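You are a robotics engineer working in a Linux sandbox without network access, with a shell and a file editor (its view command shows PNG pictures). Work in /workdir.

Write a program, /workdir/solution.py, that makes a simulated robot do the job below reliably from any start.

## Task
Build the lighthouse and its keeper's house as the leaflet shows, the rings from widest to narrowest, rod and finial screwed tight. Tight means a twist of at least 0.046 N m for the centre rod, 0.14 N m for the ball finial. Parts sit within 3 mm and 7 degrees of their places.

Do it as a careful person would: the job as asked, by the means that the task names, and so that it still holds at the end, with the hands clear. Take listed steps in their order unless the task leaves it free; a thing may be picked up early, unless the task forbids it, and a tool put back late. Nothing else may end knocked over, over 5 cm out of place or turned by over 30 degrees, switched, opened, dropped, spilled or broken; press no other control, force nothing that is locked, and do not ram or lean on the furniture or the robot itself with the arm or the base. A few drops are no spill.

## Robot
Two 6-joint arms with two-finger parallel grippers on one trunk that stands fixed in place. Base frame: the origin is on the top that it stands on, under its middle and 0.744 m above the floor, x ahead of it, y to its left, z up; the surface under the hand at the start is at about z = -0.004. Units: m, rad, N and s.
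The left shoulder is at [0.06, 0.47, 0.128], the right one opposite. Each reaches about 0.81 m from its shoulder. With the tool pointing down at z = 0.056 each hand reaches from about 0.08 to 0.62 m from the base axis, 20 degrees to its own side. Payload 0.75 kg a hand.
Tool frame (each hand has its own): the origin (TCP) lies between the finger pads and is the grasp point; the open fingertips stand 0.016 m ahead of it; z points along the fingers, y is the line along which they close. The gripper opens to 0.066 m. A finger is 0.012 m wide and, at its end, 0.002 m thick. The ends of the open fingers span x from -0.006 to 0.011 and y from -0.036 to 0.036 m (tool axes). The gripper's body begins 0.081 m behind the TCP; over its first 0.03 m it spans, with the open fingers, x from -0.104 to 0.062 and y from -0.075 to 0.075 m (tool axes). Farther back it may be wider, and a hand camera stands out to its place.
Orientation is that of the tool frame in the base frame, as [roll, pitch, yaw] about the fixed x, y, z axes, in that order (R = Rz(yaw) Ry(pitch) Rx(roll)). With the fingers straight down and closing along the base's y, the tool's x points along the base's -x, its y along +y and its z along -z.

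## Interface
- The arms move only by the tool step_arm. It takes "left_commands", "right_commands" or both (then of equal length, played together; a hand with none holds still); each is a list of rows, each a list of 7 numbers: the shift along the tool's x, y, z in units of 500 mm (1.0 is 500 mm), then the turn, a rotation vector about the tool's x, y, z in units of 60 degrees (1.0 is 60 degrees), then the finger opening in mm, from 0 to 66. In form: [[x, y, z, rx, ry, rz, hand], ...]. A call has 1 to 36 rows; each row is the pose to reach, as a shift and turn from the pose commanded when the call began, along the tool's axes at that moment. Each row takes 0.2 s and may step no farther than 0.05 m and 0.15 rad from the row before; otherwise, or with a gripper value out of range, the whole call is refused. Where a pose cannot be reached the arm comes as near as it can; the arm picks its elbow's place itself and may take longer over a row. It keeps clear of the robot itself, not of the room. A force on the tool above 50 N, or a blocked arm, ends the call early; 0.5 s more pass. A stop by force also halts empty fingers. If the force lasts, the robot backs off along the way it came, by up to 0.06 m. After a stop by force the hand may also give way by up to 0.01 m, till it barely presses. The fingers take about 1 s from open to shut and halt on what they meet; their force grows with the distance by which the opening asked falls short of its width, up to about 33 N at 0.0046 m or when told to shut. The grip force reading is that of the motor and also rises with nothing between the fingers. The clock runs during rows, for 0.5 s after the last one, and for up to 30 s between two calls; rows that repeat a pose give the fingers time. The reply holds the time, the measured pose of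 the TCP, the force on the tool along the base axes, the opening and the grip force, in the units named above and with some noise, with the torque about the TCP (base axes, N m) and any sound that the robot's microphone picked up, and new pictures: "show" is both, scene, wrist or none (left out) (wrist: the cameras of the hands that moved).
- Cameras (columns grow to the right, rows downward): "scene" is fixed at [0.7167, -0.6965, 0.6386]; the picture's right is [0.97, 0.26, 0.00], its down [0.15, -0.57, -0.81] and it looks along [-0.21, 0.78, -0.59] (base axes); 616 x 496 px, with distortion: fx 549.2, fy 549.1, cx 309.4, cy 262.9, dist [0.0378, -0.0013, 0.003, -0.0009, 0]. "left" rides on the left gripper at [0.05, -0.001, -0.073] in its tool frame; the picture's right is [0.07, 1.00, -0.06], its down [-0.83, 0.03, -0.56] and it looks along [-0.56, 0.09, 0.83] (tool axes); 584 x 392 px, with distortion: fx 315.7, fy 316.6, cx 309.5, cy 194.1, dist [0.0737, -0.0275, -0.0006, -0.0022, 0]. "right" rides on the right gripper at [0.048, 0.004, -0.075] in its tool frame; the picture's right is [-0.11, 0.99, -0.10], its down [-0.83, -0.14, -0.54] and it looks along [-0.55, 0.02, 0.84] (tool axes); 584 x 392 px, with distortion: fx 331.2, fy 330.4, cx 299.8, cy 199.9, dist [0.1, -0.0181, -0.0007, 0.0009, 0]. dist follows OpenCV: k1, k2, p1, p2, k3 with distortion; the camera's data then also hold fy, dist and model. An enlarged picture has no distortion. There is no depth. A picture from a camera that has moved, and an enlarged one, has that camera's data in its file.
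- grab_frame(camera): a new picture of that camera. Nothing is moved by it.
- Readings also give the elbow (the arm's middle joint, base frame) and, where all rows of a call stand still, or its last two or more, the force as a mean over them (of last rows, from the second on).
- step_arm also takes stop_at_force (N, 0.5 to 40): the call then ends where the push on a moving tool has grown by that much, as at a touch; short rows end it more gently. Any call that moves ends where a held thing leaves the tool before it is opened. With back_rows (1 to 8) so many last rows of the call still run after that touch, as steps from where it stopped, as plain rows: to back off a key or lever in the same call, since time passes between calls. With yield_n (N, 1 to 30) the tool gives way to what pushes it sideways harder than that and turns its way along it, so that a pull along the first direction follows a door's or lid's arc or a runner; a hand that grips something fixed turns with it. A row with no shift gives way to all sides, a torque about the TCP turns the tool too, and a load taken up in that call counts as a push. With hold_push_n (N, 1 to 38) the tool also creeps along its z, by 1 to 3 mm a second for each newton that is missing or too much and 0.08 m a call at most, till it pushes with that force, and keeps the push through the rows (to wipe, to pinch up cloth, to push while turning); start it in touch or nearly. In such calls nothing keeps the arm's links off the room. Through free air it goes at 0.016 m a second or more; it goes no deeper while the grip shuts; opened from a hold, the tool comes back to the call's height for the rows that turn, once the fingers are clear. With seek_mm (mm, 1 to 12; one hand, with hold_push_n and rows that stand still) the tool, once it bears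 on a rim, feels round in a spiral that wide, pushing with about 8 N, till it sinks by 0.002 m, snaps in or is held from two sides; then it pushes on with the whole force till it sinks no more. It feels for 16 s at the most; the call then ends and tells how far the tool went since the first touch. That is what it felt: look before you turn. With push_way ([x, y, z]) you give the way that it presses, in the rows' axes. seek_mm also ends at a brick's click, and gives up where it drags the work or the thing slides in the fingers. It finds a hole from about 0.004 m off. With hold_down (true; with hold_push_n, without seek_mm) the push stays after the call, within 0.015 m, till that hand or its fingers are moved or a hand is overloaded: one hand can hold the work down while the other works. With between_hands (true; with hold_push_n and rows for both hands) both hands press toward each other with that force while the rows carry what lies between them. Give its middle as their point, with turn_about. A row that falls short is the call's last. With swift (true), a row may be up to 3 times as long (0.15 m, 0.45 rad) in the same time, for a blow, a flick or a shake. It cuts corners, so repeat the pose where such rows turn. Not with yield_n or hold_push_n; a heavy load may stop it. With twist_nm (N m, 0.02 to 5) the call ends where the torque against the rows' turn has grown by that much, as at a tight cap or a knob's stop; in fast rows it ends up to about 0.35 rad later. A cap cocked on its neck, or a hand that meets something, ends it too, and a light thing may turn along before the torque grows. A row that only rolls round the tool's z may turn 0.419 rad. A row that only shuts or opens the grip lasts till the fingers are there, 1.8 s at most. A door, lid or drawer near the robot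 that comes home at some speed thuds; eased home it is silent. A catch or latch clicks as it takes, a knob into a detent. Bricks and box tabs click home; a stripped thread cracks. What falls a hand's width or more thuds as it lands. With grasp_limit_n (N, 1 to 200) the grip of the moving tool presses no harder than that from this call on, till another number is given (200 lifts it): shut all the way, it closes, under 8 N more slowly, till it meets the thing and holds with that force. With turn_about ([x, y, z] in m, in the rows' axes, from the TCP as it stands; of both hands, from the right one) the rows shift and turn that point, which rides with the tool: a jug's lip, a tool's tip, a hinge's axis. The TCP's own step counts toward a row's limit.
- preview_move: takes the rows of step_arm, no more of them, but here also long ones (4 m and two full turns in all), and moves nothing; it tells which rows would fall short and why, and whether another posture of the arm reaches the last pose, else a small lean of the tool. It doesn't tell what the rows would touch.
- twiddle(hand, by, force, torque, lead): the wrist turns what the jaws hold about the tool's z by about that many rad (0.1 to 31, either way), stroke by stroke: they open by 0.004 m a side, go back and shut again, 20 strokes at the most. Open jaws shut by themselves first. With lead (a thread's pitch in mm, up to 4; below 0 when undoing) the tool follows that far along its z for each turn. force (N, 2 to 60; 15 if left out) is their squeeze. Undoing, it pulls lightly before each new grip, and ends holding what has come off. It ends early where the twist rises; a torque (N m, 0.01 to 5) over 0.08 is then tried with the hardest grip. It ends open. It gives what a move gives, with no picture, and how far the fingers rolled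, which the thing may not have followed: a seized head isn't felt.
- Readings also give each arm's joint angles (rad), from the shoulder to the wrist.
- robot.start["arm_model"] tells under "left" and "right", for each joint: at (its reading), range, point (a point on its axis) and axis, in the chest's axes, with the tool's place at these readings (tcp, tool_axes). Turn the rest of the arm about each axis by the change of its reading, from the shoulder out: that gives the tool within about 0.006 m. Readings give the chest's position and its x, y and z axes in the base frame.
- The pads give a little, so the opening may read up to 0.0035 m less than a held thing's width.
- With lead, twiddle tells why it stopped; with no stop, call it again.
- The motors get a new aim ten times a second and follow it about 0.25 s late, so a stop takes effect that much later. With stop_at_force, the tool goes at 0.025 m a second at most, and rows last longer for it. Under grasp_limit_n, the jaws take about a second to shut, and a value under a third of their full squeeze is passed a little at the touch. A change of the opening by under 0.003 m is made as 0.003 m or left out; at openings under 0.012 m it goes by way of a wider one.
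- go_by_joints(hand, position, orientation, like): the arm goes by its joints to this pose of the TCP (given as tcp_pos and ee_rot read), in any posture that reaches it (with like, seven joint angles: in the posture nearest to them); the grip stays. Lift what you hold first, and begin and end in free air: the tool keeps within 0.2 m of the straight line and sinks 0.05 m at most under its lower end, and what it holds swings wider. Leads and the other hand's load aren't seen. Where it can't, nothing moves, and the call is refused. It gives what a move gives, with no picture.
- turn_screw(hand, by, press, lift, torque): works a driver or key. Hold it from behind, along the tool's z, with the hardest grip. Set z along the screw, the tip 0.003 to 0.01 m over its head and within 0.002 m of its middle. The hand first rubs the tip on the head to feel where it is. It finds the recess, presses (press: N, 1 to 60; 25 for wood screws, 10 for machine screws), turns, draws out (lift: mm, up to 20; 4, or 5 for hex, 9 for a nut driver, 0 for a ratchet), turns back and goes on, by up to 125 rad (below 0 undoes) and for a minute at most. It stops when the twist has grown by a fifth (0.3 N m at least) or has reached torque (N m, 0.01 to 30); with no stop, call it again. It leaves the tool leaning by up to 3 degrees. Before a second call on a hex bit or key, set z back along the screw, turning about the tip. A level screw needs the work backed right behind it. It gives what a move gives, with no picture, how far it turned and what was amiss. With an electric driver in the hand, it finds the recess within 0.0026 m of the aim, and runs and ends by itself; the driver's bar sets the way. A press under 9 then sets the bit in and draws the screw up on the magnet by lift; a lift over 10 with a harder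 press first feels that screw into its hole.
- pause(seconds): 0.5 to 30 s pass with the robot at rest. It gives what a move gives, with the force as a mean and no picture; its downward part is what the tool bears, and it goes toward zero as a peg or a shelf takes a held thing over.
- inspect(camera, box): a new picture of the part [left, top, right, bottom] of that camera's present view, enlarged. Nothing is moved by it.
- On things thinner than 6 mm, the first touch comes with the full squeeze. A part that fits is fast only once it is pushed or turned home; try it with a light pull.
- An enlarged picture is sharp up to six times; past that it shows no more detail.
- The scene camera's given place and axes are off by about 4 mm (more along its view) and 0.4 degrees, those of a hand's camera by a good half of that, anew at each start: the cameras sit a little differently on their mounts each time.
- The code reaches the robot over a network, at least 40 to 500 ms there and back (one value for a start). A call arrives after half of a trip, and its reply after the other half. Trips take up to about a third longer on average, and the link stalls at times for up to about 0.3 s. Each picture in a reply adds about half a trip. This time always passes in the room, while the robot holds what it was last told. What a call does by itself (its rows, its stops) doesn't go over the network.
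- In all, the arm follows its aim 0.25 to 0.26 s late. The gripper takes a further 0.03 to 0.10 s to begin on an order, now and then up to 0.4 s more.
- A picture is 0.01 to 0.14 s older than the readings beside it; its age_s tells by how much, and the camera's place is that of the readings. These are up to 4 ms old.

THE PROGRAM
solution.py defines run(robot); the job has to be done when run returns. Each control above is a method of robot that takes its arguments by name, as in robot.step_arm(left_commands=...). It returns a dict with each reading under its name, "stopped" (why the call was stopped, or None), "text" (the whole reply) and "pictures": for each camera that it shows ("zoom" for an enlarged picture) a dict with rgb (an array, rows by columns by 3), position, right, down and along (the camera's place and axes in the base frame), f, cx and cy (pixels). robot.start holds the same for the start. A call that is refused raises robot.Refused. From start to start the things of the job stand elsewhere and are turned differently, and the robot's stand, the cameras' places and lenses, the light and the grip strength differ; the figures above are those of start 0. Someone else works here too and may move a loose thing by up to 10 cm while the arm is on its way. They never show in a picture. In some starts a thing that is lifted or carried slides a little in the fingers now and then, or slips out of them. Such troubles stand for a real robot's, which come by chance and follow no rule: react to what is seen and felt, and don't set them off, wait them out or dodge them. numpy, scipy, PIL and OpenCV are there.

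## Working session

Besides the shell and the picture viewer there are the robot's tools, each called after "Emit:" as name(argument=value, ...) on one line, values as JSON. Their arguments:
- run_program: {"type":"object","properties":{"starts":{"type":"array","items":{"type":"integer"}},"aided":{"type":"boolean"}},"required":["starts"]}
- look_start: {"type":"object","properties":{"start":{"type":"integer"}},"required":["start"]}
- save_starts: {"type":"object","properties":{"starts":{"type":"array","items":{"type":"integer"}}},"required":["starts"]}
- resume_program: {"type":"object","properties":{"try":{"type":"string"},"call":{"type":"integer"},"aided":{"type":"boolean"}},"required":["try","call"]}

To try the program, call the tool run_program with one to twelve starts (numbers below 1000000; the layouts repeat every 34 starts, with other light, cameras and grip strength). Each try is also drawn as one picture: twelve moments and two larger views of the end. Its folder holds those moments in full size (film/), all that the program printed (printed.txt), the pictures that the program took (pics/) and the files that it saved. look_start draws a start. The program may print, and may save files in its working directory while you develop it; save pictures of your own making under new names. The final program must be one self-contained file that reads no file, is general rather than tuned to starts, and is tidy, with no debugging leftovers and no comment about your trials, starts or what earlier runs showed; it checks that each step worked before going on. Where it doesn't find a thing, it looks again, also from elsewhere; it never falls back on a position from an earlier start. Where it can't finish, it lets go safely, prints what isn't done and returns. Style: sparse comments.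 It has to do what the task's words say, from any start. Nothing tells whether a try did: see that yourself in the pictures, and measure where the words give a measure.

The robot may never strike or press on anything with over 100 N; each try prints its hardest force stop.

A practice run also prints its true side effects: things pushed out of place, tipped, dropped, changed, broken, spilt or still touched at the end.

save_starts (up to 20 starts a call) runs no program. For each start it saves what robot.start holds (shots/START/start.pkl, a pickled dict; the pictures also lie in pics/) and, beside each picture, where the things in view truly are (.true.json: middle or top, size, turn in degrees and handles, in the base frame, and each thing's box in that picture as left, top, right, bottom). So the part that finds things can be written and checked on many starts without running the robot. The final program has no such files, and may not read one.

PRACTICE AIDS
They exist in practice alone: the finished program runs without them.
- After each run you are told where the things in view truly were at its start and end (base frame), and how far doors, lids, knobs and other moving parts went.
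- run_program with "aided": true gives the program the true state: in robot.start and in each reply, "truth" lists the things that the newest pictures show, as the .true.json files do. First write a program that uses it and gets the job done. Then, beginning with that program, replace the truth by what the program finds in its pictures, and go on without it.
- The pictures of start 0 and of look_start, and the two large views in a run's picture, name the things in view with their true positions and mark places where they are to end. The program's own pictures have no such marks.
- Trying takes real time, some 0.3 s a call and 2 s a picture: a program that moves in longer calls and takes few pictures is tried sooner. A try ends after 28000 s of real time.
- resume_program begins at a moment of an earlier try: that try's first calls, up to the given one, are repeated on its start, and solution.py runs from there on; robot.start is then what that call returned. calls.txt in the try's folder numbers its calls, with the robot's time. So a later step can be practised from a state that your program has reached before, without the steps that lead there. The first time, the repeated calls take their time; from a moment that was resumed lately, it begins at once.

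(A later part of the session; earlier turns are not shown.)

```bash
cd /workdir; cat src/g_cell.py src/h_plan.py
```

```text
IN_HAND = spread((3, 0.3, 3), (1, 7, 1))


class Blocked(Setback):
    """No clear way leads to a posture."""


class Cell:
    """The robot and what stands before it: looking, and moving clear of things."""

    def __init__(self, robot):
        self.robot, self.belief = robot, Belief()
        self.arms = [Arm(robot, side, self.belief) for side in ('left', 'right')]
        self.arms[0].other, self.arms[1].other = self.arms[::-1]
        picture = robot.start['pictures']['scene']
        self.scene = self.belief.doubt(Camera('scene', picture, camera_pose(picture)), spread(7, 0.55))
        self.scale = self.belief.doubt(Scale(KIT_SCALE), [0.035])
        self.table = self.belief.doubt(Frame(pose(-MAT * EZ)), spread((0.01, 0.01, 6), (0.1, 0.1, 0.001)))
        self.things = {}
        self.random = np.random.default_rng(0)

    def model(self, name, T):
        return Thing(name, shape_of(name), T, Scale(MM) if name == 'leaflet' else self.scale)

    def put(self, name, T, sigma, parent=None):
        if name not in self.things:
            self.things[name] = self.model(name, T)
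        self.belief.hang(self.things[name], parent or self.table, sigma, T)
        return self.things[name]

    def off_mat(self, P):
        """How far outside the mat's outline each point lies."""
        mat = self.things['mat']
        return (abs(mat.local(P)[:, :2]) - mat.shape.corners[:, :2].max(0)).max(1) * mat.scale.value

    def screens(self, camera):
        """Whatever may hide a thing from this camera."""
        parts = [part for arm in self.arms for part in arm.parts()[:1 if arm.camera is camera else 4]]
        return parts + list(self.things.values())

    def snap(self, camera, box):
        return View(self.robot.inspect(camera=camera.name, box=box)['pictures']['zoom'], camera.T)

    def overview(self, camera):
        return self.snap(camera, [0, 0, *camera.size.tolist()])

    def panorama(self, camera, points, tiles):
        """Enlarged pictures of all the tiles that hold some of the points, joined into one view."""
        uv = camera.pixels(points)
        size = camera.size * min(1, 1.08 / tiles)
        corners = itertools.product(*(np.linspace(0, camera.size[k] - size[k], tiles) for k in (0, 1)))
        views = [self.snap(camera, [int(round(v)) for v in (*low, *(low + size))]) for low in map(np.array, corners)
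                 if ((uv >= low) & (uv <= low + size)).all(1).any()]
        return joined(views)

    def look(self, camera, things, points=None, settled=()):
        """Take a picture of the things and learn from it; gives the fit of each thing that was found."""
        points = np.vstack([thing.point(thing.shape.corners) for thing in things]) if points is None else points
        doubt = max(np.sqrt(np.trace(self.belief.between(thing, camera)[:3, :3])) for thing in things)
        away = np.linalg.norm(points - camera.T[:3, 3], axis=1).min()
        view = self.snap(camera, camera.box_around(points, (2 * doubt + 4 * MM) / away * camera.f))
        screens, roots, found = self.screens(camera), {thing.root for thing in things}, {}
        marks = [thing for thing in self.things.values() if thing.name in SQUARE and thing.root in roots]
        shown = {thing: len(view.outline(thing, view.in_front(thing, screens, 0))[0]) for thing in things + marks}
        for thing in sorted(shown, key=shown.get, reverse=True):
            if thing in things or shown[thing] > 40 and not any(other.shape.lines for other in found):
                fit = self.study(camera, view, thing, thing.root not in [other.root for other in (*found, *settled)])
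                if fit:
                    found[thing] = fit
        return found

    def study(self, camera, view, thing, unsure=True):
        """Fit a thing where it is expected or, if that fits badly, as if it had been nudged."""
        view.T, screens = camera.T, self.screens(camera)
        fit = track(view, thing, self.belief.between(thing, camera), screens)
        loose = thing.root
        if unsure and fit.merit < 0.75 and fit.count >= 12 and loose.span is not None:
            sure = self.belief.cov.copy()
            self.belief.loosen(loose, spread((7, 7, 0), (0, 0, 5)) if loose.parent is self.table else IN_HAND)
            second = track(view, thing, self.belief.between(thing, camera), screens)
            if second.merit > max(fit.merit + 0.15, 0.62) and second.count >= 20:
                fit = second
            else:
                self.belief.cov = sure
        if fit.share > 0.5 and fit.surprise < 30 and fit.count >= 12:
            self.belief.learn(thing, camera, fit.thing, fit.info)
            return fit

    def sight(self, camera, points, things, q=None, opening=66):
        """The share of the points that nothing but the things hides from a camera, now or in another posture."""
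        T, screens = camera.T, self.screens(camera)
        if q is not None:
            fingers = camera.parent.parts(q, opening)[0]
            T, screens = fingers.T @ camera.value, [fingers if one.name == fingers.name else one for one in screens]
        free = camera.sees(points, T)
        for screen in screens:
            if screen not in things and screen.name != 'mat' and free.any():
                free &= ~screen.hides(T[:3, 3], points + unit(T[:3, 3] - points) * 4 * MM, 0)
        return free.mean()

    def regard(self, things, points):
        """Look at some things with each camera that has the points in sight; gives the things found."""
        cameras, fits = [self.scene] + [arm.camera for arm in self.arms], []
        for camera in sorted(cameras, key=lambda camera: -norm(camera.T[:3, 3] - points[0])):
            if self.sight(camera, points, things) > 0.3:
                settled = [thing for thing, fit in fits if thing.shape.lines and fit.merit > 0.8 and fit.count > 80]
                fits += self.look(camera, things, points, settled).items()
        return {thing for thing, _ in fits}

    def level(self, P):
        """The height of the mat or the table under each point."""
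        return self.table.T[2, 3] + MAT * (self.off_mat(P) < 3 * MM if 'mat' in self.things else 1)

    def obstacles(self, arm, without=(), arms=True):
        things = [thing for thing in self.things.values()
                  if thing is not arm.held and thing not in without and thing.name != 'mat']
        parts = arm.other.parts(opening=66) if arms else []
        return Obstacles(things + parts + [arm.other.trunk], self.level, wary=parts)

    def clear_way(self, arm, goal):
        """Postures by way of which the arm gets to another one, clear of all things."""
        obstacles = self.obstacles(arm)

        def room(q):
            return obstacles.room(arm, q, max(arm.width, arm.opening), arm.held)

        start, ends = arm.q, (min(room(arm.q), 0.03), min(room(goal), 0.03))

        def clear(a, b, margin=0.028):
            return all(room(q) > min(margin, ends[0] - 0.002 + 1.4 * margin * norm(q - start),
                                     ends[1] - 0.002 + 1.4 * margin * norm(q - goal))
                       for q in self.random.permutation(arm.between(a, b)))

        def raised(q, by):
            return q - np.array([0, by, 0, 0, -0.6 * by * np.sign(q[4]), 0])

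        for by, at in [(0, [])] + list(itertools.product((0.12, 0.25, 0.45), ([start], [goal], [start, goal]))):
            way = [start] + [raised(q, by) for q in at] + [goal]
            if all(arm.room(q) > -0.03 for q in way[1:-1]) and all(map(clear, way, way[1:])):
                return way
        trees = [[start]], [[goal]]
        for attempt in range(900):
            side, margin = attempt % 2, np.interp(attempt, (150, 700), (0.028, 0.016))
            way = trees[side][self.random.integers(len(trees[side]))]
            q = raised(way[-1], self.random.uniform(0, 0.3)) + self.random.normal(0, self.random.uniform(0, 0.25), 6)
            ahead = (abs(arm.true_pose(q)[:3, 3] - (0.42, 0, 0.25)) < (0.3, 0.62, 0.3)).all()
            if ahead and arm.room(q) > -0.03 and clear(way[-1], q, margin):
                trees[side].append(way + [q])
                rest = trees[1 - side][-1]
                if clear(q, rest[-1], margin):
                    way = (way + [q] + rest[::-1])[::1 - 2 * side]
                    for k in range(len(way) - 2, 0, -1):
                        if clear(way[k - 1], way[k + 1], margin):
                            del way[k]
                    return way
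        raise Blocked(f'no clear way for the {arm.side} arm')

    def travel(self, arm, goal):
        way = self.clear_way(arm, goal)
        path = np.vstack([arm.q, *map(arm.between, way, way[1:])])
        n = int(len(path) * 0.75) + 3
        at = (1 - np.cos(np.arange(1, n + 1) / n * np.pi)) / 2 * (len(path) - 1)
        arm.follow([*np.column_stack([np.interp(at, np.arange(len(path)), joint) for joint in path.T]), goal])
        if arm.adrift or norm(gap(arm.reading, arm.chain.fk(goal)) / spread(8, 3)) > 1:
            arm.jump(goal + arm.band(goal).mean(0))

    def withdraw(self, arm):
        """Back a hand out of whatever it is close to."""
        obstacles = self.obstacles(arm)
        paths = [arm.line(shifted(arm.T, up * EZ - back * arm.T[:3, 2]), 0.006)
                 for up, back in ((0.03, 0.03), (0.04, 0), (0.01, 0.04), (0, 0.04), (0.015, 0))]
        paths = list(filter(None, paths)) or [[arm.q - (0, by, -by, 0, 0, 0) for by in np.linspace(0.02, 0.16, 8)]]
        arm.follow(max(paths, key=lambda path: np.mean([obstacles.room(arm, q, arm.width, arm.held) for q in path])))

    def parked(self, arm):
        return arm.postures(pose((0.28, np.sign(arm.chain.shoulder[1]) * 0.52, 0.32), hand_axes(0, 0.3)))[0]

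    def park(self, arm):
        if norm(arm.q - self.parked(arm)) > 0.2:
            self.travel(arm, self.parked(arm))


class Obstacles:
    """Points on all that an arm must keep clear of, and the level under it."""

    def __init__(self, things, level, within=0.035, wary=()):
        self.points = np.vstack([thing.point(thing.shape.skin) for thing in things])
        self.margins = np.concatenate([np.full(len(thing.shape.skin), 0.012 * (thing in wary)) for thing in things])
        self.level, self.within = level, within

    def gap_to(self, thing, sunk=0.0):
        corners = thing.point(thing.shape.corners)
        near = ((self.points > corners.min(0) - self.within) & (self.points < corners.max(0) + self.within)).all(1)
        height = (corners[:, 2] - self.level(corners)).min() + sunk
        return (thing.distance(self.points[near]) - self.margins[near]).min(initial=min(self.within, height))

    def room(self, arm, q, opening, load=None, fingers=0.0):
        """The least clearance in a posture; so much more is granted to the fingers."""
        parts = arm.parts(q, opening)
        gaps = [self.gap_to(part, more) + more for part, more in zip(parts, (fingers, 0, -0.004, -0.004))]
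        if load:
            gaps.append(self.gap_to(load.at(parts[0].T @ load.value)))
        if norm(parts[0].T[:3, 3] - arm.chain.shoulder) < 0.36:
            palm = parts[1].point(PALM.corners)
            gaps += [arm.trunk.distance(palm).min() - 0.036, parts[3].distance(palm).min() - 0.06]
        return min(gaps)


# The fingertips' heights over a part's foot, the best first; how far ahead of the TCP its axis lies; its width (mm).
HOLDS = {'spruce': ((3.5, 7), 7, 31.8), 'house': ((9, 16), 2, 42), 'roof': ((3.5, 8), 6, 56),
         'chimney': ((4, 8), 8, 16.8), 'rod': ((125, 100, 150, 175, 80), 8, 11.8), 'gallery': ((2,), 9, 56),
         'lens': ((7, 12), 7, 22.7), 'glazing': ((15, 20), 6, 35.2), 'cap': ((2.2, 4), 10, 44),
         'finial': ((3, 7), 9, 22.8), **{name: ((6, 12), 6, 57 - 3.2 * k) for k, name in enumerate(RINGS)}}
LEANS = np.array([30, 42, 18, 52, 58, 5, -15, -30, -42, 62, 66, 72, -58, -70, 82, -82, 94, -94, 104]) * DEG
FLIPS = np.array([135, -135, 122, -122, 148, -148]) * DEG
SWING_STEP = 7.5 * DEG


class Hold:
    """How the tool sits on a part, but for the turns that leave the part the same."""

    def __init__(self, name, T, width, cost=0.0):
        self.T, self.width, self.cost = T, width, cost
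        self.turns = np.arange(0, 360, 180 if name in SQUARE else 6 if name == 'rod' else 12) * DEG

    def grasp(self, turn):
        return pose(R=rz(turn)) @ self.T


def pinch(heading, lean, floor, depth):
    """The tool's pose on an upright part."""
    R = hand_axes(heading, lean)
    tip = min(0, *(R[2] @ (x, 0, 16 - depth) for x in (-4.9, 4.9)))
    return pose(((floor - tip) * EZ - R @ (1.4, 0, depth)) * MM, R)


def holds_for(thing, lying):
    """All holds in which the part clears the palm, the best first."""
    (floors, depth, width), name, holds = HOLDS[thing.name], thing.name, []
    sides = {'house': [(0, 42, 0), (90, 52, 0)], 'roof': [(90, 56, 0), (0, 50, 2.5)]}.get(name, [(0, width, 0)])
    depth = max(depth, 18.5 - width / 2) if lying else depth
    leans = FLIPS if thing.T[2, 2] < -0.5 else LEANS
    for (heading, width, extra), (k, floor), (m, lean) in itertools.product(sides, enumerate(floors), enumerate(leans)):
        T = pinch(heading * DEG, lean, 1.6 if extra else floor, min(depth + 4, 11) if lean > 1.05 and k else depth)
        if PALM.distance(apply(inv(T), thing.shape.skin * thing.scale.value) / MM).min() > 3 and not (extra and k):
            holds.append(Hold(name, T, width * thing.scale.value / MM, extra + 0.5 * k + 0.12 * m))
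    return sorted(holds, key=lambda hold: hold.cost)


def backed_off(T, by=0.025):
    return shifted(T, by * (EZ - T[:3, 2]))


class Berth:
    """A pose at which a part is taken or left, and the ways for the arms to get there.

    The part comes down from a height of run; if it slides, it can be let go above its place."""

    def __init__(self, cell, thing, T, run=0.0, slides=False, spares=(16, 9)):
        self.thing, self.T, self.run, self.slides, self.spares = thing, T, run, slides, spares
        self.obstacles = {arm: cell.obstacles(arm, [thing], arms=False) for arm in cell.arms}
        foot = thing.at(T).point(thing.shape.corners)
        self.lying = abs(T[2, 2]) < 0.7 and (foot[:, 2] - cell.level(foot)).min() < 5 * MM
        self.known = {}

    def paths(self, arm, tool):
        """For each posture that serves: its strain, and the postures from the berth up."""
        if norm(apply(tool, (0, 0, -0.2)) - arm.chain.shoulder) > 0.615 or tool[2, 2] > 0.3:
            return
        poses = [shifted(tool, h * EZ) for h in np.linspace(0, self.run, int(np.ceil(self.run / 0.024)) + 1)]
        for q in arm.postures(backed_off(poses[-1])):
            path = [q if arm.room(q) > 0 else None]
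            for T in poses[::-1]:
                path.append(None if path[-1] is None else arm.near(T, path[-1]))
            if path[-1] is not None:
                yield max(arm.strain(q) for q in path), path[::-1]

    def best(self, arm, hold):
        """The cheapest stance with this hold, or None."""
        key = (arm, hold.T.round(4).tobytes())
            options = [(*option, grasp) for grasp in map(hold.grasp, hold.turns)
                       for option in self.paths(arm, self.T @ grasp)]
            best = None
            for strain, path, grasp in sorted(options, key=lambda option: option[0]):
                for k, spare in enumerate(self.spares):
                    if strain + k + 0.35 < (best.cost if best else 12):
                        stance = self.stance(arm, grasp, path, hold.width, spare, strain + k)
                        if stance and (best is None or stance.cost < best.cost):
                            best = stance
            self.known[key] = best

    def stance(self, arm, grasp, path, width, spare, cost):
        opening, rooms = min(width + spare, 66), []
        for q in path[::-1] if self.slides else path:
            room = self.obstacles[arm].room(arm, q, opening, fingers=0.005)
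            if room < 0.006 and self.slides and len(rooms) >= 5:
                break
            if room < 0.001:
                return None
            rooms.append(room)
        drop = self.run * (len(path) - len(rooms)) / max(len(path) - 2, 1)
        cost += 0.012 / np.mean(rooms) + 800 * max(0.006 - min(rooms), 0) + 8 * drop + 70 * max(drop - 0.055, 0)
        return SimpleNamespace(arm=arm, site=self.T, grasp=grasp, path=path, width=width, opening=opening, drop=drop,
                               room=min(rooms), cost=cost)


def transfer(cell, source, target, barred=(), bound=np.inf):
    """The cheapest way to bring a part from one berth to another in one hold: its cost, and the stance to take it."""
    best = (bound, None)
    first, second = sorted((target, source), key=lambda berth: -len(berth.known))
    for hold, arm in itertools.product(holds_for(source.thing, source.lying or target.lying), cell.arms):
        cost = hold.cost + 1.5 * sum(arm is other and norm(hold.T[2] - T[2]) < 0.1 for other, T in barred)
        if cost + 1 < best[0] and first.best(arm, hold) and cost + first.best(arm, hold).cost + 0.5 < best[0]:
            if second.best(arm, hold):
                cost += first.best(arm, hold).cost + second.best(arm, hold).cost
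                best = min(best, (cost, source.best(arm, hold)), key=lambda option: option[0])
    return best


def free_berths(cell, thing):
    """Free spots on the mat and the rock, those that both arms reach first; a part on its head is laid on its side."""
    mat, rock, spots, taken = cell.things['mat'], cell.things['rock'], [], []
    others = cell.obstacles(cell.arms[0], [thing], arms=False).points
    inset = min(thing.shape.corners[:, 0].max() + 2, 18)
    places = [mat.place(x, y, 6.7) for x in np.linspace(-1, 1, 27) * (149 - inset) for y in range(-360, 361, 10)]
    places = [T for T in places if not cell.on_rock(T[None, :3, 3])[0]]
    if thing.T[2, 2] < -0.5:
        ways = [T for T in ways_to_lie(thing.name, True) if abs(T[2, 2]) < 0.1][::3]
    else:
        ways = [pose(R=rz(yaw)) for yaw in np.arange(0, 180 if thing.name in SQUARE else 1, 22.5) * DEG]
        places += [rock.place(x, y, ROCK_TOP) for x, y in itertools.product(range(-110, 111, 5), range(-60, 61, 5))
                   if rock_margin(np.array([[x, y, 0]]))[0] > inset]
    for T in places:
        near = others[(abs(others - T[:3, 3] - 0.052 * EZ) < (0.07, 0.07, 0.05)).all(1)]
        for way in ways:
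            stood = thing.at(T @ way)
            free = stood.distance(near * (1, 1, 0) + (stood.T[2, 3] + 3 * MM) * EZ).min(initial=0.03)
            if free > 0.006:
                spots.append((max(norm(T[:3, 3] - arm.chain.shoulder) for arm in cell.arms) - 2 * free, stood.T))
    for _, T in sorted(spots, key=lambda spot: spot[0]):
        if all(norm((T - other)[:3, 3]) > 0.02 or norm(T - other) > 0.1 for other in taken):
            taken.append(T)
            yield Berth(cell, thing, T, 0.01, spares=(12,))


def route(cell, source, target, barred=()):
    """The stance in which to take a part, and where to bring it: to the target, or first to a spot between."""
    cost, stance = transfer(cell, source, target, barred)
    best, found = (cost, stance, target), 0
    if cost > 6.5 and source.thing.name != 'rod':
        for berth in free_berths(cell, source.thing):
            # Righting an upset part is worth it even where it takes two more moves to go on.
            second = transfer(cell, berth, target, bound=min(best[0] - 3, np.inf if source.T[2, 2] > 0.7 else 9))[0]
            if second < best[0] - 3:
                cost, stance = transfer(cell, source, berth, barred, best[0] - second - 2)
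                best = (cost + second + 2, stance, berth) if stance else best
            found += best[1] is not None
            if found > (12 if best[0] < 10 else 100):
                break
    if best[1] is None:
        raise Setback(f'no hand can bring the {source.thing.name} to its place')
    return best[1:]


def swings(cell, arm, thing, floor, depth, opening):
    """The stretches along which a hand can swing clockwise round an upright part."""
    obstacles, stretches = cell.obstacles(arm, [thing], arms=False), []
    for lean in np.arange(0, 85, 10) * DEG:
        runs, longest = [], []
        for heading in np.arange(4 * np.pi, 0, -SWING_STEP):
            grasp = pinch(heading, lean, floor, depth)
            stops = [SimpleNamespace(grasp=grasp, q=q, lean=lean, parts=arm.parts(q, opening))
                     for q in arm.postures(thing.T @ grasp) if arm.room(q) > 0.15 and abs(q[4]) > 0.35
                     and obstacles.room(arm, q, opening, fingers=0.014) > 0.014]
            runs = [next((run for run in runs if norm(stop.q - run[-1].q) < 0.8), []) + [stop] for stop in stops]
            longest = max([longest] + runs, key=len)
        stretches.append(longest)
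    return stretches


def braces(cell, arm, things, points):
    """The best stances in which a hand presses on the rock with its fingertips and leaves some points in sight."""
    rock, stances = cell.things['rock'], []
    spots = np.array(box(range(-95, 111, 20), range(-45, 46, 18), [ROCK_TOP]))
    for spot in spots[rock_margin(spots) > 12]:
        berth = Berth(cell, rock, rock.place(*spot), spares=(14,))
        for stance in (berth.best(arm, Hold('rock', pinch(0, lean * DEG, 0, 16), 0)) for lean in (20, 38, 52)):
            if stance and stance.room > 0.012:
                q = stance.path[0]
                blocks = np.any([part.hides(cell.scene.T[:3, 3], points, 5) for part in arm.parts(q, 14)], 0).mean()
                stance.cost += 3 * blocks - cell.sight(arm.camera, points, things, q, 14)
                stance.cost -= 8 * min(norm((apply(arm.true_pose(q), -0.12 * EZ) - points.mean(0))[:2]), 0.2)
                stances.append(stance)
    return sorted(stances, key=lambda stance: stance.cost)[:24:2]


def widest_swing(cell, thing, floor, depth, opening, points):
    """The arm that turns a part, the stops of its stroke, and how the other hand holds the rock, if it can."""
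    options = []
    for arm in cell.arms:
        stretches, other = swings(cell, arm, thing, floor, depth, opening), arm.other
        options += [(-4.0, arm, stops, None) for stops in stretches]
        for brace in braces(cell, other, [thing, thing.root], points):
            near = Obstacles(other.parts(brace.path[0], brace.opening), lambda P: -1.0, 0.05)
            for stops in stretches:
                runs = itertools.groupby(stops, lambda stop: min(map(near.gap_to, stop.parts)) > 0.045)
                options += [(-brace.cost, arm, list(run), brace) for clear, run in runs if clear]
    options = [(worth + 3 * np.log(len(stops) - 2.5) - 0.3 * stops[0].lean, arm, stops, brace)
               for worth, arm, stops, brace in options if len(stops) > 4]
    if not options:
        raise Setback(f'no room to turn the {thing.name}')
    return max(options, key=lambda option: option[0])[1:]
```

```bash
cd /workdir; cat src/i_find.py src/j_hand.py
```

```text
TABLE = np.array(box(np.arange(0.1, 0.8, 0.03), np.arange(-0.63, 0.64, 0.03), (0, 0.1)))


class Finder(Cell):
    """Finds things anywhere on the table."""

    def __init__(self, robot):
        super().__init__(robot)
        self.handled, self.mistaken = set(), []

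    def survey(self, camera, view, names):
        """Look for things all over a view; gives the names of those still missing."""
        if 'mat' not in self.things and self.find(camera, teal_only(view), ['mat']):
            return names
        missing = self.find(camera, view, ['rock']) if 'rock' in names else []
        if 'leaflet' not in self.things:
            self.find_leaflet(camera, view)
        return missing + self.find(camera, view, [name for name in names if name != 'rock'])

    def search(self, names):
        """Look for things with the scene camera, then with the hands' cameras; gives the names still missing."""
        for arm in self.arms:
            self.park(arm)
        view = self.panorama(self.scene, TABLE, 3)
        built = [thing for thing in self.things.values() if thing.name in names and thing.root.name == 'rock']
        there = [thing.name for thing in built if self.study(self.scene, view, thing)]
        names = [name for name in names if name not in there]
        names += self.study_all(self.scene, view, [thing for thing in self.loose() if thing.name not in names + there])
        return self.scout(self.survey(self.scene, view, self.forget(names)))

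    def loose(self):
        return [thing for name, thing in self.things.items() if name in ('rock', *SEATS) and thing.parent is self.table]

    def forget(self, names):
        self.things = {name: thing for name, thing in self.things.items() if name == 'rock' or name not in names}
        return names

    def scout(self, names):
        for x, y in itertools.product((0.58, 0.38), (0.12, 0.38, -0.38, -0.12)):
            arm, spot = self.arms[y < 0], np.array([x, y, 0.0])
            if not names or arm.held or 'leaflet' not in self.things:
                continue
            self.park(arm.other)
            options = self.vantages(arm, spot, box((0.33, 0.42), (0, 30, -30), (-15, 0, 15)))
            if self.visit(arm, options):
                view = self.panorama(arm.camera, TABLE, 2)
                self.study_all(arm.camera, view, [thing for thing in self.things.values() if thing.name not in names])
                names = self.survey(arm.camera, view, names)
        return names

    def vantages(self, arm, point, sides):
        """Clear postures in which a hand's camera sees a point, from sides given as distance, heading and lean."""
        obstacles = self.obstacles(arm)
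        for distance, heading, lean in sides:
            R = hand_axes(heading * DEG + np.arctan2(*(point - arm.chain.shoulder)[1::-1]), lean * DEG)
            T = pose(point - R @ apply(arm.camera.value, distance * unit([0, -0.15, 1])), R)
            postures = [q for q in arm.postures(T) if arm.room(q) > 0.05 and arm.strain(q) < 3
                        and obstacles.room(arm, q, 66) >= 0.03]
            yield from sorted(postures, key=arm.strain)[:1]

    def visit(self, arm, postures):
        """Open a hand and bring it to the first of the postures that it can get to; tells whether there was one."""
        for q in itertools.islice(postures, 4):
            opening, arm.opening = arm.opening, 66.0
            try:
                self.travel(arm, q)
                return True
            except Blocked:
                arm.opening = opening
        return False

    def study_all(self, camera, view, things):
        """Learn from those of the things that are in plain view; gives the names of any that are not there."""
        gone = []
        for thing in things:
            points = thing.point(thing.shape.corners)
            if thing.name in ('rock', *SEATS) and self.sight(camera, points, [thing]) > 0.9:
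                if view.inside(view.project(points)).all() and not self.study(camera, view, thing):
                    gone.append(thing.name)
        return gone

    def find_leaflet(self, camera, view):
        view.T, mat = camera.T, self.things['mat']
        S = np.diag(np.r_[spread((35, 35, 1), (1, 1, 4)), 0.02] ** 2)
        fits = [track(view, self.model('leaflet', mat.place(x=-235) @ pose(R=rz(turn))), S, [])
                for turn in np.arange(-15, 16, 3) * DEG]
        self.put('leaflet', max(fits, key=lambda fit: fit.merit).thing.T, spread((8, 8, 4), 1.5))

    def on_rock(self, P):
        rock = self.things.get('rock')
        return np.zeros(len(P), bool) if rock is None else rock_margin(rock.local(P)) > 0

    def laid(self, name, way, spot):
        """Models that rest over a spot, flat or tipped on the mat's edge, and how unsure their poses are."""
        at = np.r_[spot, 0][None]
        if name == 'mat':
            rests = [(0, spread((8, 8, 0.1), (0.05, 0.05, 1.5)))]
        elif name == 'rock':
            rests = [(MAT, spread((8, 8, 0.3), (0.1, 0.1, 5)))]
        elif self.on_rock(at)[0]:
            rests = [(MAT + ROCK_TOP * self.scale.value, spread((6, 6, 1.5), (5, 5, 6)))]
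        else:
            radius = np.ptp(shape_of(name).corners @ way[:2, :3].T, axis=0).max() / 2 * KIT_SCALE
            outside = self.off_mat(at)[0]
            rests = [(MAT * (outside < radius / 2), spread((6, 6, 0.7), (1.5, 1.5, 6)))]
            rests += [(0.6 * MAT, spread((6, 6, 2.5), (9, 9, 6)))] if -6 * MM < outside < radius + 6 * MM else []
        return [(Thing(name, shape_of(name), shifted(way, np.r_[spot, z]), self.scale, self.table), sigma)
                for z, sigma in rests]

    def sightings(self, camera, view, chart, screens, name, upset, count):
        """Fits of one part to the blobs of its colour."""
        ways, shape = ways_to_lie(name, upset), shape_of(name)
        size = np.ptp(shape.corners, axis=0).max()
        large = size > 100
        footprints = [apply(T, shape.corners * KIT_SCALE)[:, :2] for T in (ways if large else ways[:1])]
        fits, reaches = [], (70, 40) * (name == 'mat') + (20,) * int(large) + (9, 5, 4)
        for spot, contrasts in chart.blobs(TINTS[name], footprints, count // 6 if large else count):
            guesses = []
            if not large:
                height = self.laid(name, ways[0], spot)[0][0].point(shape.corners)[:, 2].mean()
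                spot = view.on_level(view.project(np.r_[spot, chart.level]), min(height, chart.level))[:2]
            for k in np.argsort(-contrasts)[:6] if large else range(len(ways)):
                guess = self.laid(name, ways[k], spot)[0][0]
                _, uv, normal, _ = view.outline(guess, spacing=5.0)
                if len(uv) >= 8:
                    origin = guess.T[:3, 3]
                    pixels = view.f / norm(origin - view.T[:3, 3])
                    shrink = max(2, round(pixels * 1.2 * MM))
                    score = view.match(uv, normal, min(0.4 * size, 20) * MM * pixels, shrink)
                    for cell, value in peaks(score, 2, 3 if large else 1):
                        at = view.on_level(view.project(origin) + (cell - len(score) // 2) * shrink, origin[2])
                        guesses.append((value, k, spot + (at - origin)[:2], len(uv)))
            guesses.sort(key=lambda guess: -guess[0])
            for value, k, at, whole in guesses[:10 if large or len(fits) < 40 else 4]:
                for guess, sigma in self.laid(name, ways[k], at) if value > 0.2 else []:
                    S = self.belief.between(guess, camera) + np.diag(np.r_[sigma, 0.008] ** 2)
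                    fit = Fit(view, guess, S, view.in_front(guess, screens, 10), reaches)
                    fit.sigma = sigma
                    fit.rank = (fit.merit - self.suspicion(fit.thing, upset)
                                + np.interp(contrasts.max(), (0, 0.35, 0.9), (-0.35, 0, 0.1 * (name == 'chimney')))
                                + 0.5 * min(fit.count / whole - 0.5, fit.count / 22 - 1, 0)
                                + 0.1 * (name in ('mat', 'rock', 'gallery')))
                    fit.rank += 0.15 * stud_seen(view, fit.thing) if name == 'rod' else 0
                    fits.append(fit)
        return fits

    def suspicion(self, thing, upset):
        """Parts are seldom upset before they are handled, or far off the mat; a sighting may have proved false."""
        false = sum(name == thing.name and norm((T - thing.T)[:3, 3]) < 0.025 and T[:3, 2] @ thing.T[:3, 2] > 0.7
                    for name, T in self.mistaken)
        beyond = (inv(self.things.get('mat', thing).T) @ thing.T)[0, 3] - 0.18
        return 0.12 * false + upset * (0.02 if thing.name in (*self.handled, *SMALL) else 0.13) + 3 * max(beyond, 0)

    def near_mat(self, P, within):
        reach = np.min([np.linalg.norm(P - arm.chain.shoulder, axis=1) for arm in self.arms], axis=0)
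        return (self.off_mat(P) < within) & (reach < 0.83)

    def charts(self, view, screens, names):
        level = self.table.T[2, 3]
        if names == ['mat']:
            yield Chart(view, level + MAT, screens, lambda P: P[:, 0] > 0)
            return
        yield Chart(view, level + 0.018, screens, lambda P: self.near_mat(P, 0.16 if len(names) > 4 else 0.3))
        if len(names) <= 4 and names != ['rock']:
            yield Chart(view, level + 0.035, [thing for thing in screens if thing.name != 'rock'], self.on_rock)

    def find(self, camera, view, names):
        """Take on the plainest sightings first; gives the names of the things still missing."""
        names = list(names)
        for count, upsets, least in ((12, [False], 0.8), (30, [False, True], 0.64)):
            if not names:
                break
            view.T = camera.T
            screens = [thing for thing in self.screens(camera) if not {thing.name, thing.root.name} & {*names, 'mat'}]
            fits = [fit for chart in self.charts(view, screens, names) for name in names for upset in upsets
                    for fit in self.sightings(camera, view, chart, screens, name, upset, count)]
            # The finial's plain outline fits the lens too, so it has the last choice.
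            for fit in sorted(fits, key=lambda fit: 0.15 * (fit.thing.name == 'finial') - fit.rank):
                middle = fit.thing.point(fit.thing.shape.corners.mean(0))[None]
                if fit.thing.name in names and fit.rank > least:
                    if all(other.distance(middle)[0] > 2 * MM for other in screens):
                        names.remove(fit.thing.name)
                        screens.append(self.adopt(camera, view, fit))
        return names

    def adopt(self, camera, view, fit):
        found, since = fit.thing, camera.T @ inv(view.T)
        thing = self.put(found.name, since @ fit.prior, fit.sigma)
        self.belief.learn(thing, camera, found.at(since @ found.T), fit.info)
        if thing.name == 'rod' and 'rests' not in self.things:
            self.put_rests()
        return thing

    def put_rests(self):
        rod = self.things['rod'].T
        self.put('rests', pose((*rod[:2, 3], self.table.T[2, 3] + MAT), rz(np.arctan2(rod[1, 2], rod[0, 2]))),
                 spread(1, 1))


SQUEEZE = {'house': 30, 'roof': 30, 'rod': 200, 'gallery': 18, 'lens': 18, 'glazing': 12, 'cap': 18, 'finial': 18}
PERCHED = spread(10, (6, 6, 0))


class Lost(Setback):
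    """Things are not where they were thought to be."""

    def __init__(self, *names):
        super().__init__('lost sight of the ' + ' and the '.join(names))
        self.names = list(names)


class Handler(Finder):
    """Picks parts up and puts them down by sight."""

    def calibrate(self, arm):
        """Learn the arm's faults by looking at its own fingers and, from several sides, at the rock."""
        rock, seen = self.things['rock'], 0
        sides = ((0.3, 0, 5), (0.26, 45, 10), (0.22, -45, 10), (0.2, 20, 35), (0.17, -15, 20), (0.36, 25, 15),
                 (0.36, -25, 15), (0.27, 0, 30))
        self.park(arm.other)
        self.look(self.scene, [self.things['leaflet']])
        for q in self.vantages(arm, rock.T[:3, 3], sides):
            if seen < 3 and self.visit(arm, [q]):
                if seen == 1:
                    arm.grip(40.0)
                view = self.overview(arm.camera)
                seen += bool(self.study(arm.camera, view, rock))
                self.study(arm.camera, view, self.fingers(arm))
                self.study_all(arm.camera, view, [thing for thing in self.things.values() if thing is not rock])
        self.look(self.scene, [self.fingers(arm)], apply(arm.T, np.array(box((-15, 15), (-45, 45), (-25, 16))) * MM))

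    def fingers(self, arm):
        return Thing(f'{arm.side} fingers', finger_shape(round(arm.width, 1)), pose(), Scale(MM), arm)

    def witness(self, arm, things, points):
        """Bring an idle hand to where its camera sees the points across the scene camera's line of sight."""
        middle, options = points.mean(0), []
        for q in self.vantages(arm, middle, box((0.3, 0.24, 0.38), (0, -25, 25, -50, 50), (25, 10, 40))):
            T = arm.true_pose(q) @ arm.camera.value
            across = np.sin(angle(T[:3, 3] - middle, self.scene.T[:3, 3] - middle))
            blocks = np.any([part.hides(self.scene.T[:3, 3], points, 10) for part in arm.parts(q, 66)], 0).mean()
            worth = 2 * self.sight(arm.camera, points, things, q) + min(across, 0.8) - blocks
            options.append((worth - 0.05 * arm.strain(q) - 0.004 * len(options), q))
        self.visit(arm, [q for _, q in sorted(options, key=lambda option: -option[0])])

    def views_of(self, thing, middle):
        """Close pictures of a part from the scene camera and from three other sides."""
        points = middle + np.array(box(*[(-1, 1)] * 3)) * (np.ptp(thing.shape.corners, axis=0).max() / 2 + 8) * MM
        for arm in self.arms:
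            self.park(arm)
        spots = [(arm, q, (arm.true_pose(q) @ arm.camera.value)[:3, 3] - middle, seen) for arm in self.arms
                 for q in self.vantages(arm, middle, box((0.17, 0.25, 0.33), range(-60, 61, 20), (0, 15, 30, 42)))
                 for seen in [self.sight(arm.camera, (points + middle) / 2, [thing], q)] if seen > 0.4]
        views = [self.snap(self.scene, self.scene.box_around(points, 4))]
        while spots and len(views) < 4:
            spots.sort(key=lambda spot: min(angle(spot[2], view.T[:3, 3] - middle) for view in views)
                       - 2.5 * norm(spot[2]) + 2 * min(spot[3], 0.85))
            arm, q = spots.pop()[:2]
            self.park(arm.other)
            if self.visit(arm, [q]):
                views.append(self.snap(arm.camera, arm.camera.box_around(points, 4)))
        return views

    def examine(self, thing):
        """Tell on which face a loose part lies."""
        middle = thing.point((thing.shape.corners.min(0) + thing.shape.corners.max(0)) / 2)
        guesses = [SimpleNamespace(model=model, sigma=sigma + spread((0, 0, 2), 2), worth=-self.suspicion(model, upset))
                   for upset in (False, True) for way in ways_to_lie(thing.name, upset)
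                   for model, sigma in self.laid(thing.name, way, middle[:2])]
        views = self.views_of(thing, middle)
        for view in views:
            for guess in guesses:
                S = np.diag(np.r_[guess.sigma, 0.01] ** 2)
                guess.worth += track(view, guess.model, S, list(self.things.values())).merit
            guesses = sorted(guesses, key=lambda guess: -guess.worth)[:max(len(guesses) // 2, 16)]
        best = guesses[0]
        if best.model.T[2, 2] < 0.7 or thing.T[2, 2] < 0.9:
            self.put(thing.name, best.model.T, best.sigma)
        if thing.name in self.handled and best.worth < 0.8 * len(views):
            self.belief.loosen(thing, PERCHED)
        if best.worth < 0.5 * len(views) or not self.regard([thing], thing.point(thing.shape.corners)):
            self.mistaken.append((thing.name, thing.T))
            raise Lost(thing.name)

    def take(self, thing, stance):
        arm = stance.arm
        self.park(arm.other)
        arm.opening = stance.opening
        self.travel(arm, stance.path[-1])
        self.belief.loosen(thing, spread((2, 2, 0), (0, 0, 2)))
        for by in (0.01, 0, 0, 0):
            if not self.look(arm.camera, [thing]):
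                self.mistaken += [(thing.name, thing.T)] if by else []
                raise Lost(thing.name)
            self.handled.add(thing.name)
            goal = backed_off(thing.T @ stance.grasp, by)
            q = arm.near(goal)
            least = min(stance.room, 0.006) - 0.004
            if q is None or self.obstacles(arm, [thing]).room(arm, q, stance.opening, fingers=0.005) < least:
                raise Setback(f'no room to take the {thing.name}')
            if norm(gap(arm.T, goal)[:3]) < 1.3 * MM:
                break
            arm.glide(goal, 0.006)
        if thing.name == 'rod' and norm((thing.T - self.things['rests'].T)[:2, 3]) < 0.02:
            self.put_rests()
        arm.grip(0.0, SQUEEZE.get(thing.name, 25))
        if not -4.5 < arm.width - stance.width < 2:
            raise Lost(thing.name)
        held = inv(arm.T) @ thing.T
        pinched = apply(held, apply(stance.grasp, (1.4 * MM, 0, 6 * MM)) * EZ)
        self.belief.hang(thing, arm, spread((1, 0.5, 1), (2, 3, 2)), arm.T @ shifted(held, -pinched[1] * EY))
        arm.held, arm.stance = thing, stance

    def lift(self, arm):
        lifted = shifted(arm.T, 0.03 * EZ)
        arm.glide(lifted if arm.line(lifted) else backed_off(arm.T, 0.02), 0.008)
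        self.check_hold(arm)

    def check_hold(self, arm):
        self.belief.loosen(arm.held, spread((1, 0, 1), (0.5, 2, 0.5)))
        if arm.empty or not (self.look(arm.camera, [arm.held]) or self.look(self.scene, [arm.held])):
            raise Lost(arm.held.name)

    def carry(self, arm, berth):
        """Bring the held part over a berth, as it now sits in the hand; gives the stance."""
        for _ in range(3):
            sits = arm.held.value
            stance = berth.best(arm, Hold(arm.held.name, inv(sits), arm.width + 1))
            if stance is None:
                raise Setback(f'the {arm.held.name} sits badly in the hand')
            self.travel(arm, stance.path[-1])
            self.check_hold(arm)
            if angle(sits[:3, 2], arm.held.value[:3, 2]) < 4 * DEG and norm((sits - arm.held.value)[:3, 3]) < 6 * MM:
                break
        return stance

    def tool_for(self, arm, target):
        """The nearest tool pose at which the held part is at the target."""
        held = arm.held.T
        if arm.held.name in SQUARE:
            R = min((target[:3, :3] @ rz(a) for a in (0, np.pi)), key=lambda R: norm(R - held[:3, :3]))
        else:
            R = swing(held[:3, 2], target[:3, 2]) @ held[:3, :3]
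        return pose(target[:3, 3], R) @ inv(arm.held.value)

    def let_go(self, arm, stance, base, T, sigma):
        thing, arm.held = arm.held, None
        self.belief.hang(thing, base, sigma, T)
        arm.grip((stance or arm.stance).opening)
        if stance:
            arm.glide(arm.true_pose(stance.path[-1]))

    def set_down(self, arm, berth):
        thing, stance = arm.held, self.carry(arm, berth)
        arm.glide(self.tool_for(arm, shifted(berth.T, 0.008 * EZ)))
        self.regard([thing], thing.point(thing.shape.corners))
        for depth in (0.002, 0.006, 0.01):
            goal = self.tool_for(arm, shifted(berth.T, -depth * EZ))
            arm.glide(goal, 0.003, learn=0)
            if (arm.T - goal)[2, 3] > 2 * MM:
                break
        self.let_go(arm, stance, self.table, thing.T, spread((2, 2, 1), 2))
        if not self.regard([thing], thing.point(thing.shape.corners)):
            raise Lost(thing.name)

    def put_back(self, arm):
        """Leave the held part where it was taken, by sight if that can be done."""
        stance = arm.stance
        try:
            self.set_down(arm, Berth(self, arm.held, stance.site, 0.01, spares=(12,)))
        except Setback:
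            if arm.held is None or arm.empty:
                raise
            self.travel(arm, stance.path[-1])
            arm.glide(shifted(arm.true_pose(stance.path[0]), 3 * MM * EZ), 0.004, learn=0)
            self.let_go(arm, stance, self.table, stance.site, spread((5, 5, 1), (2, 2, 6)))
```

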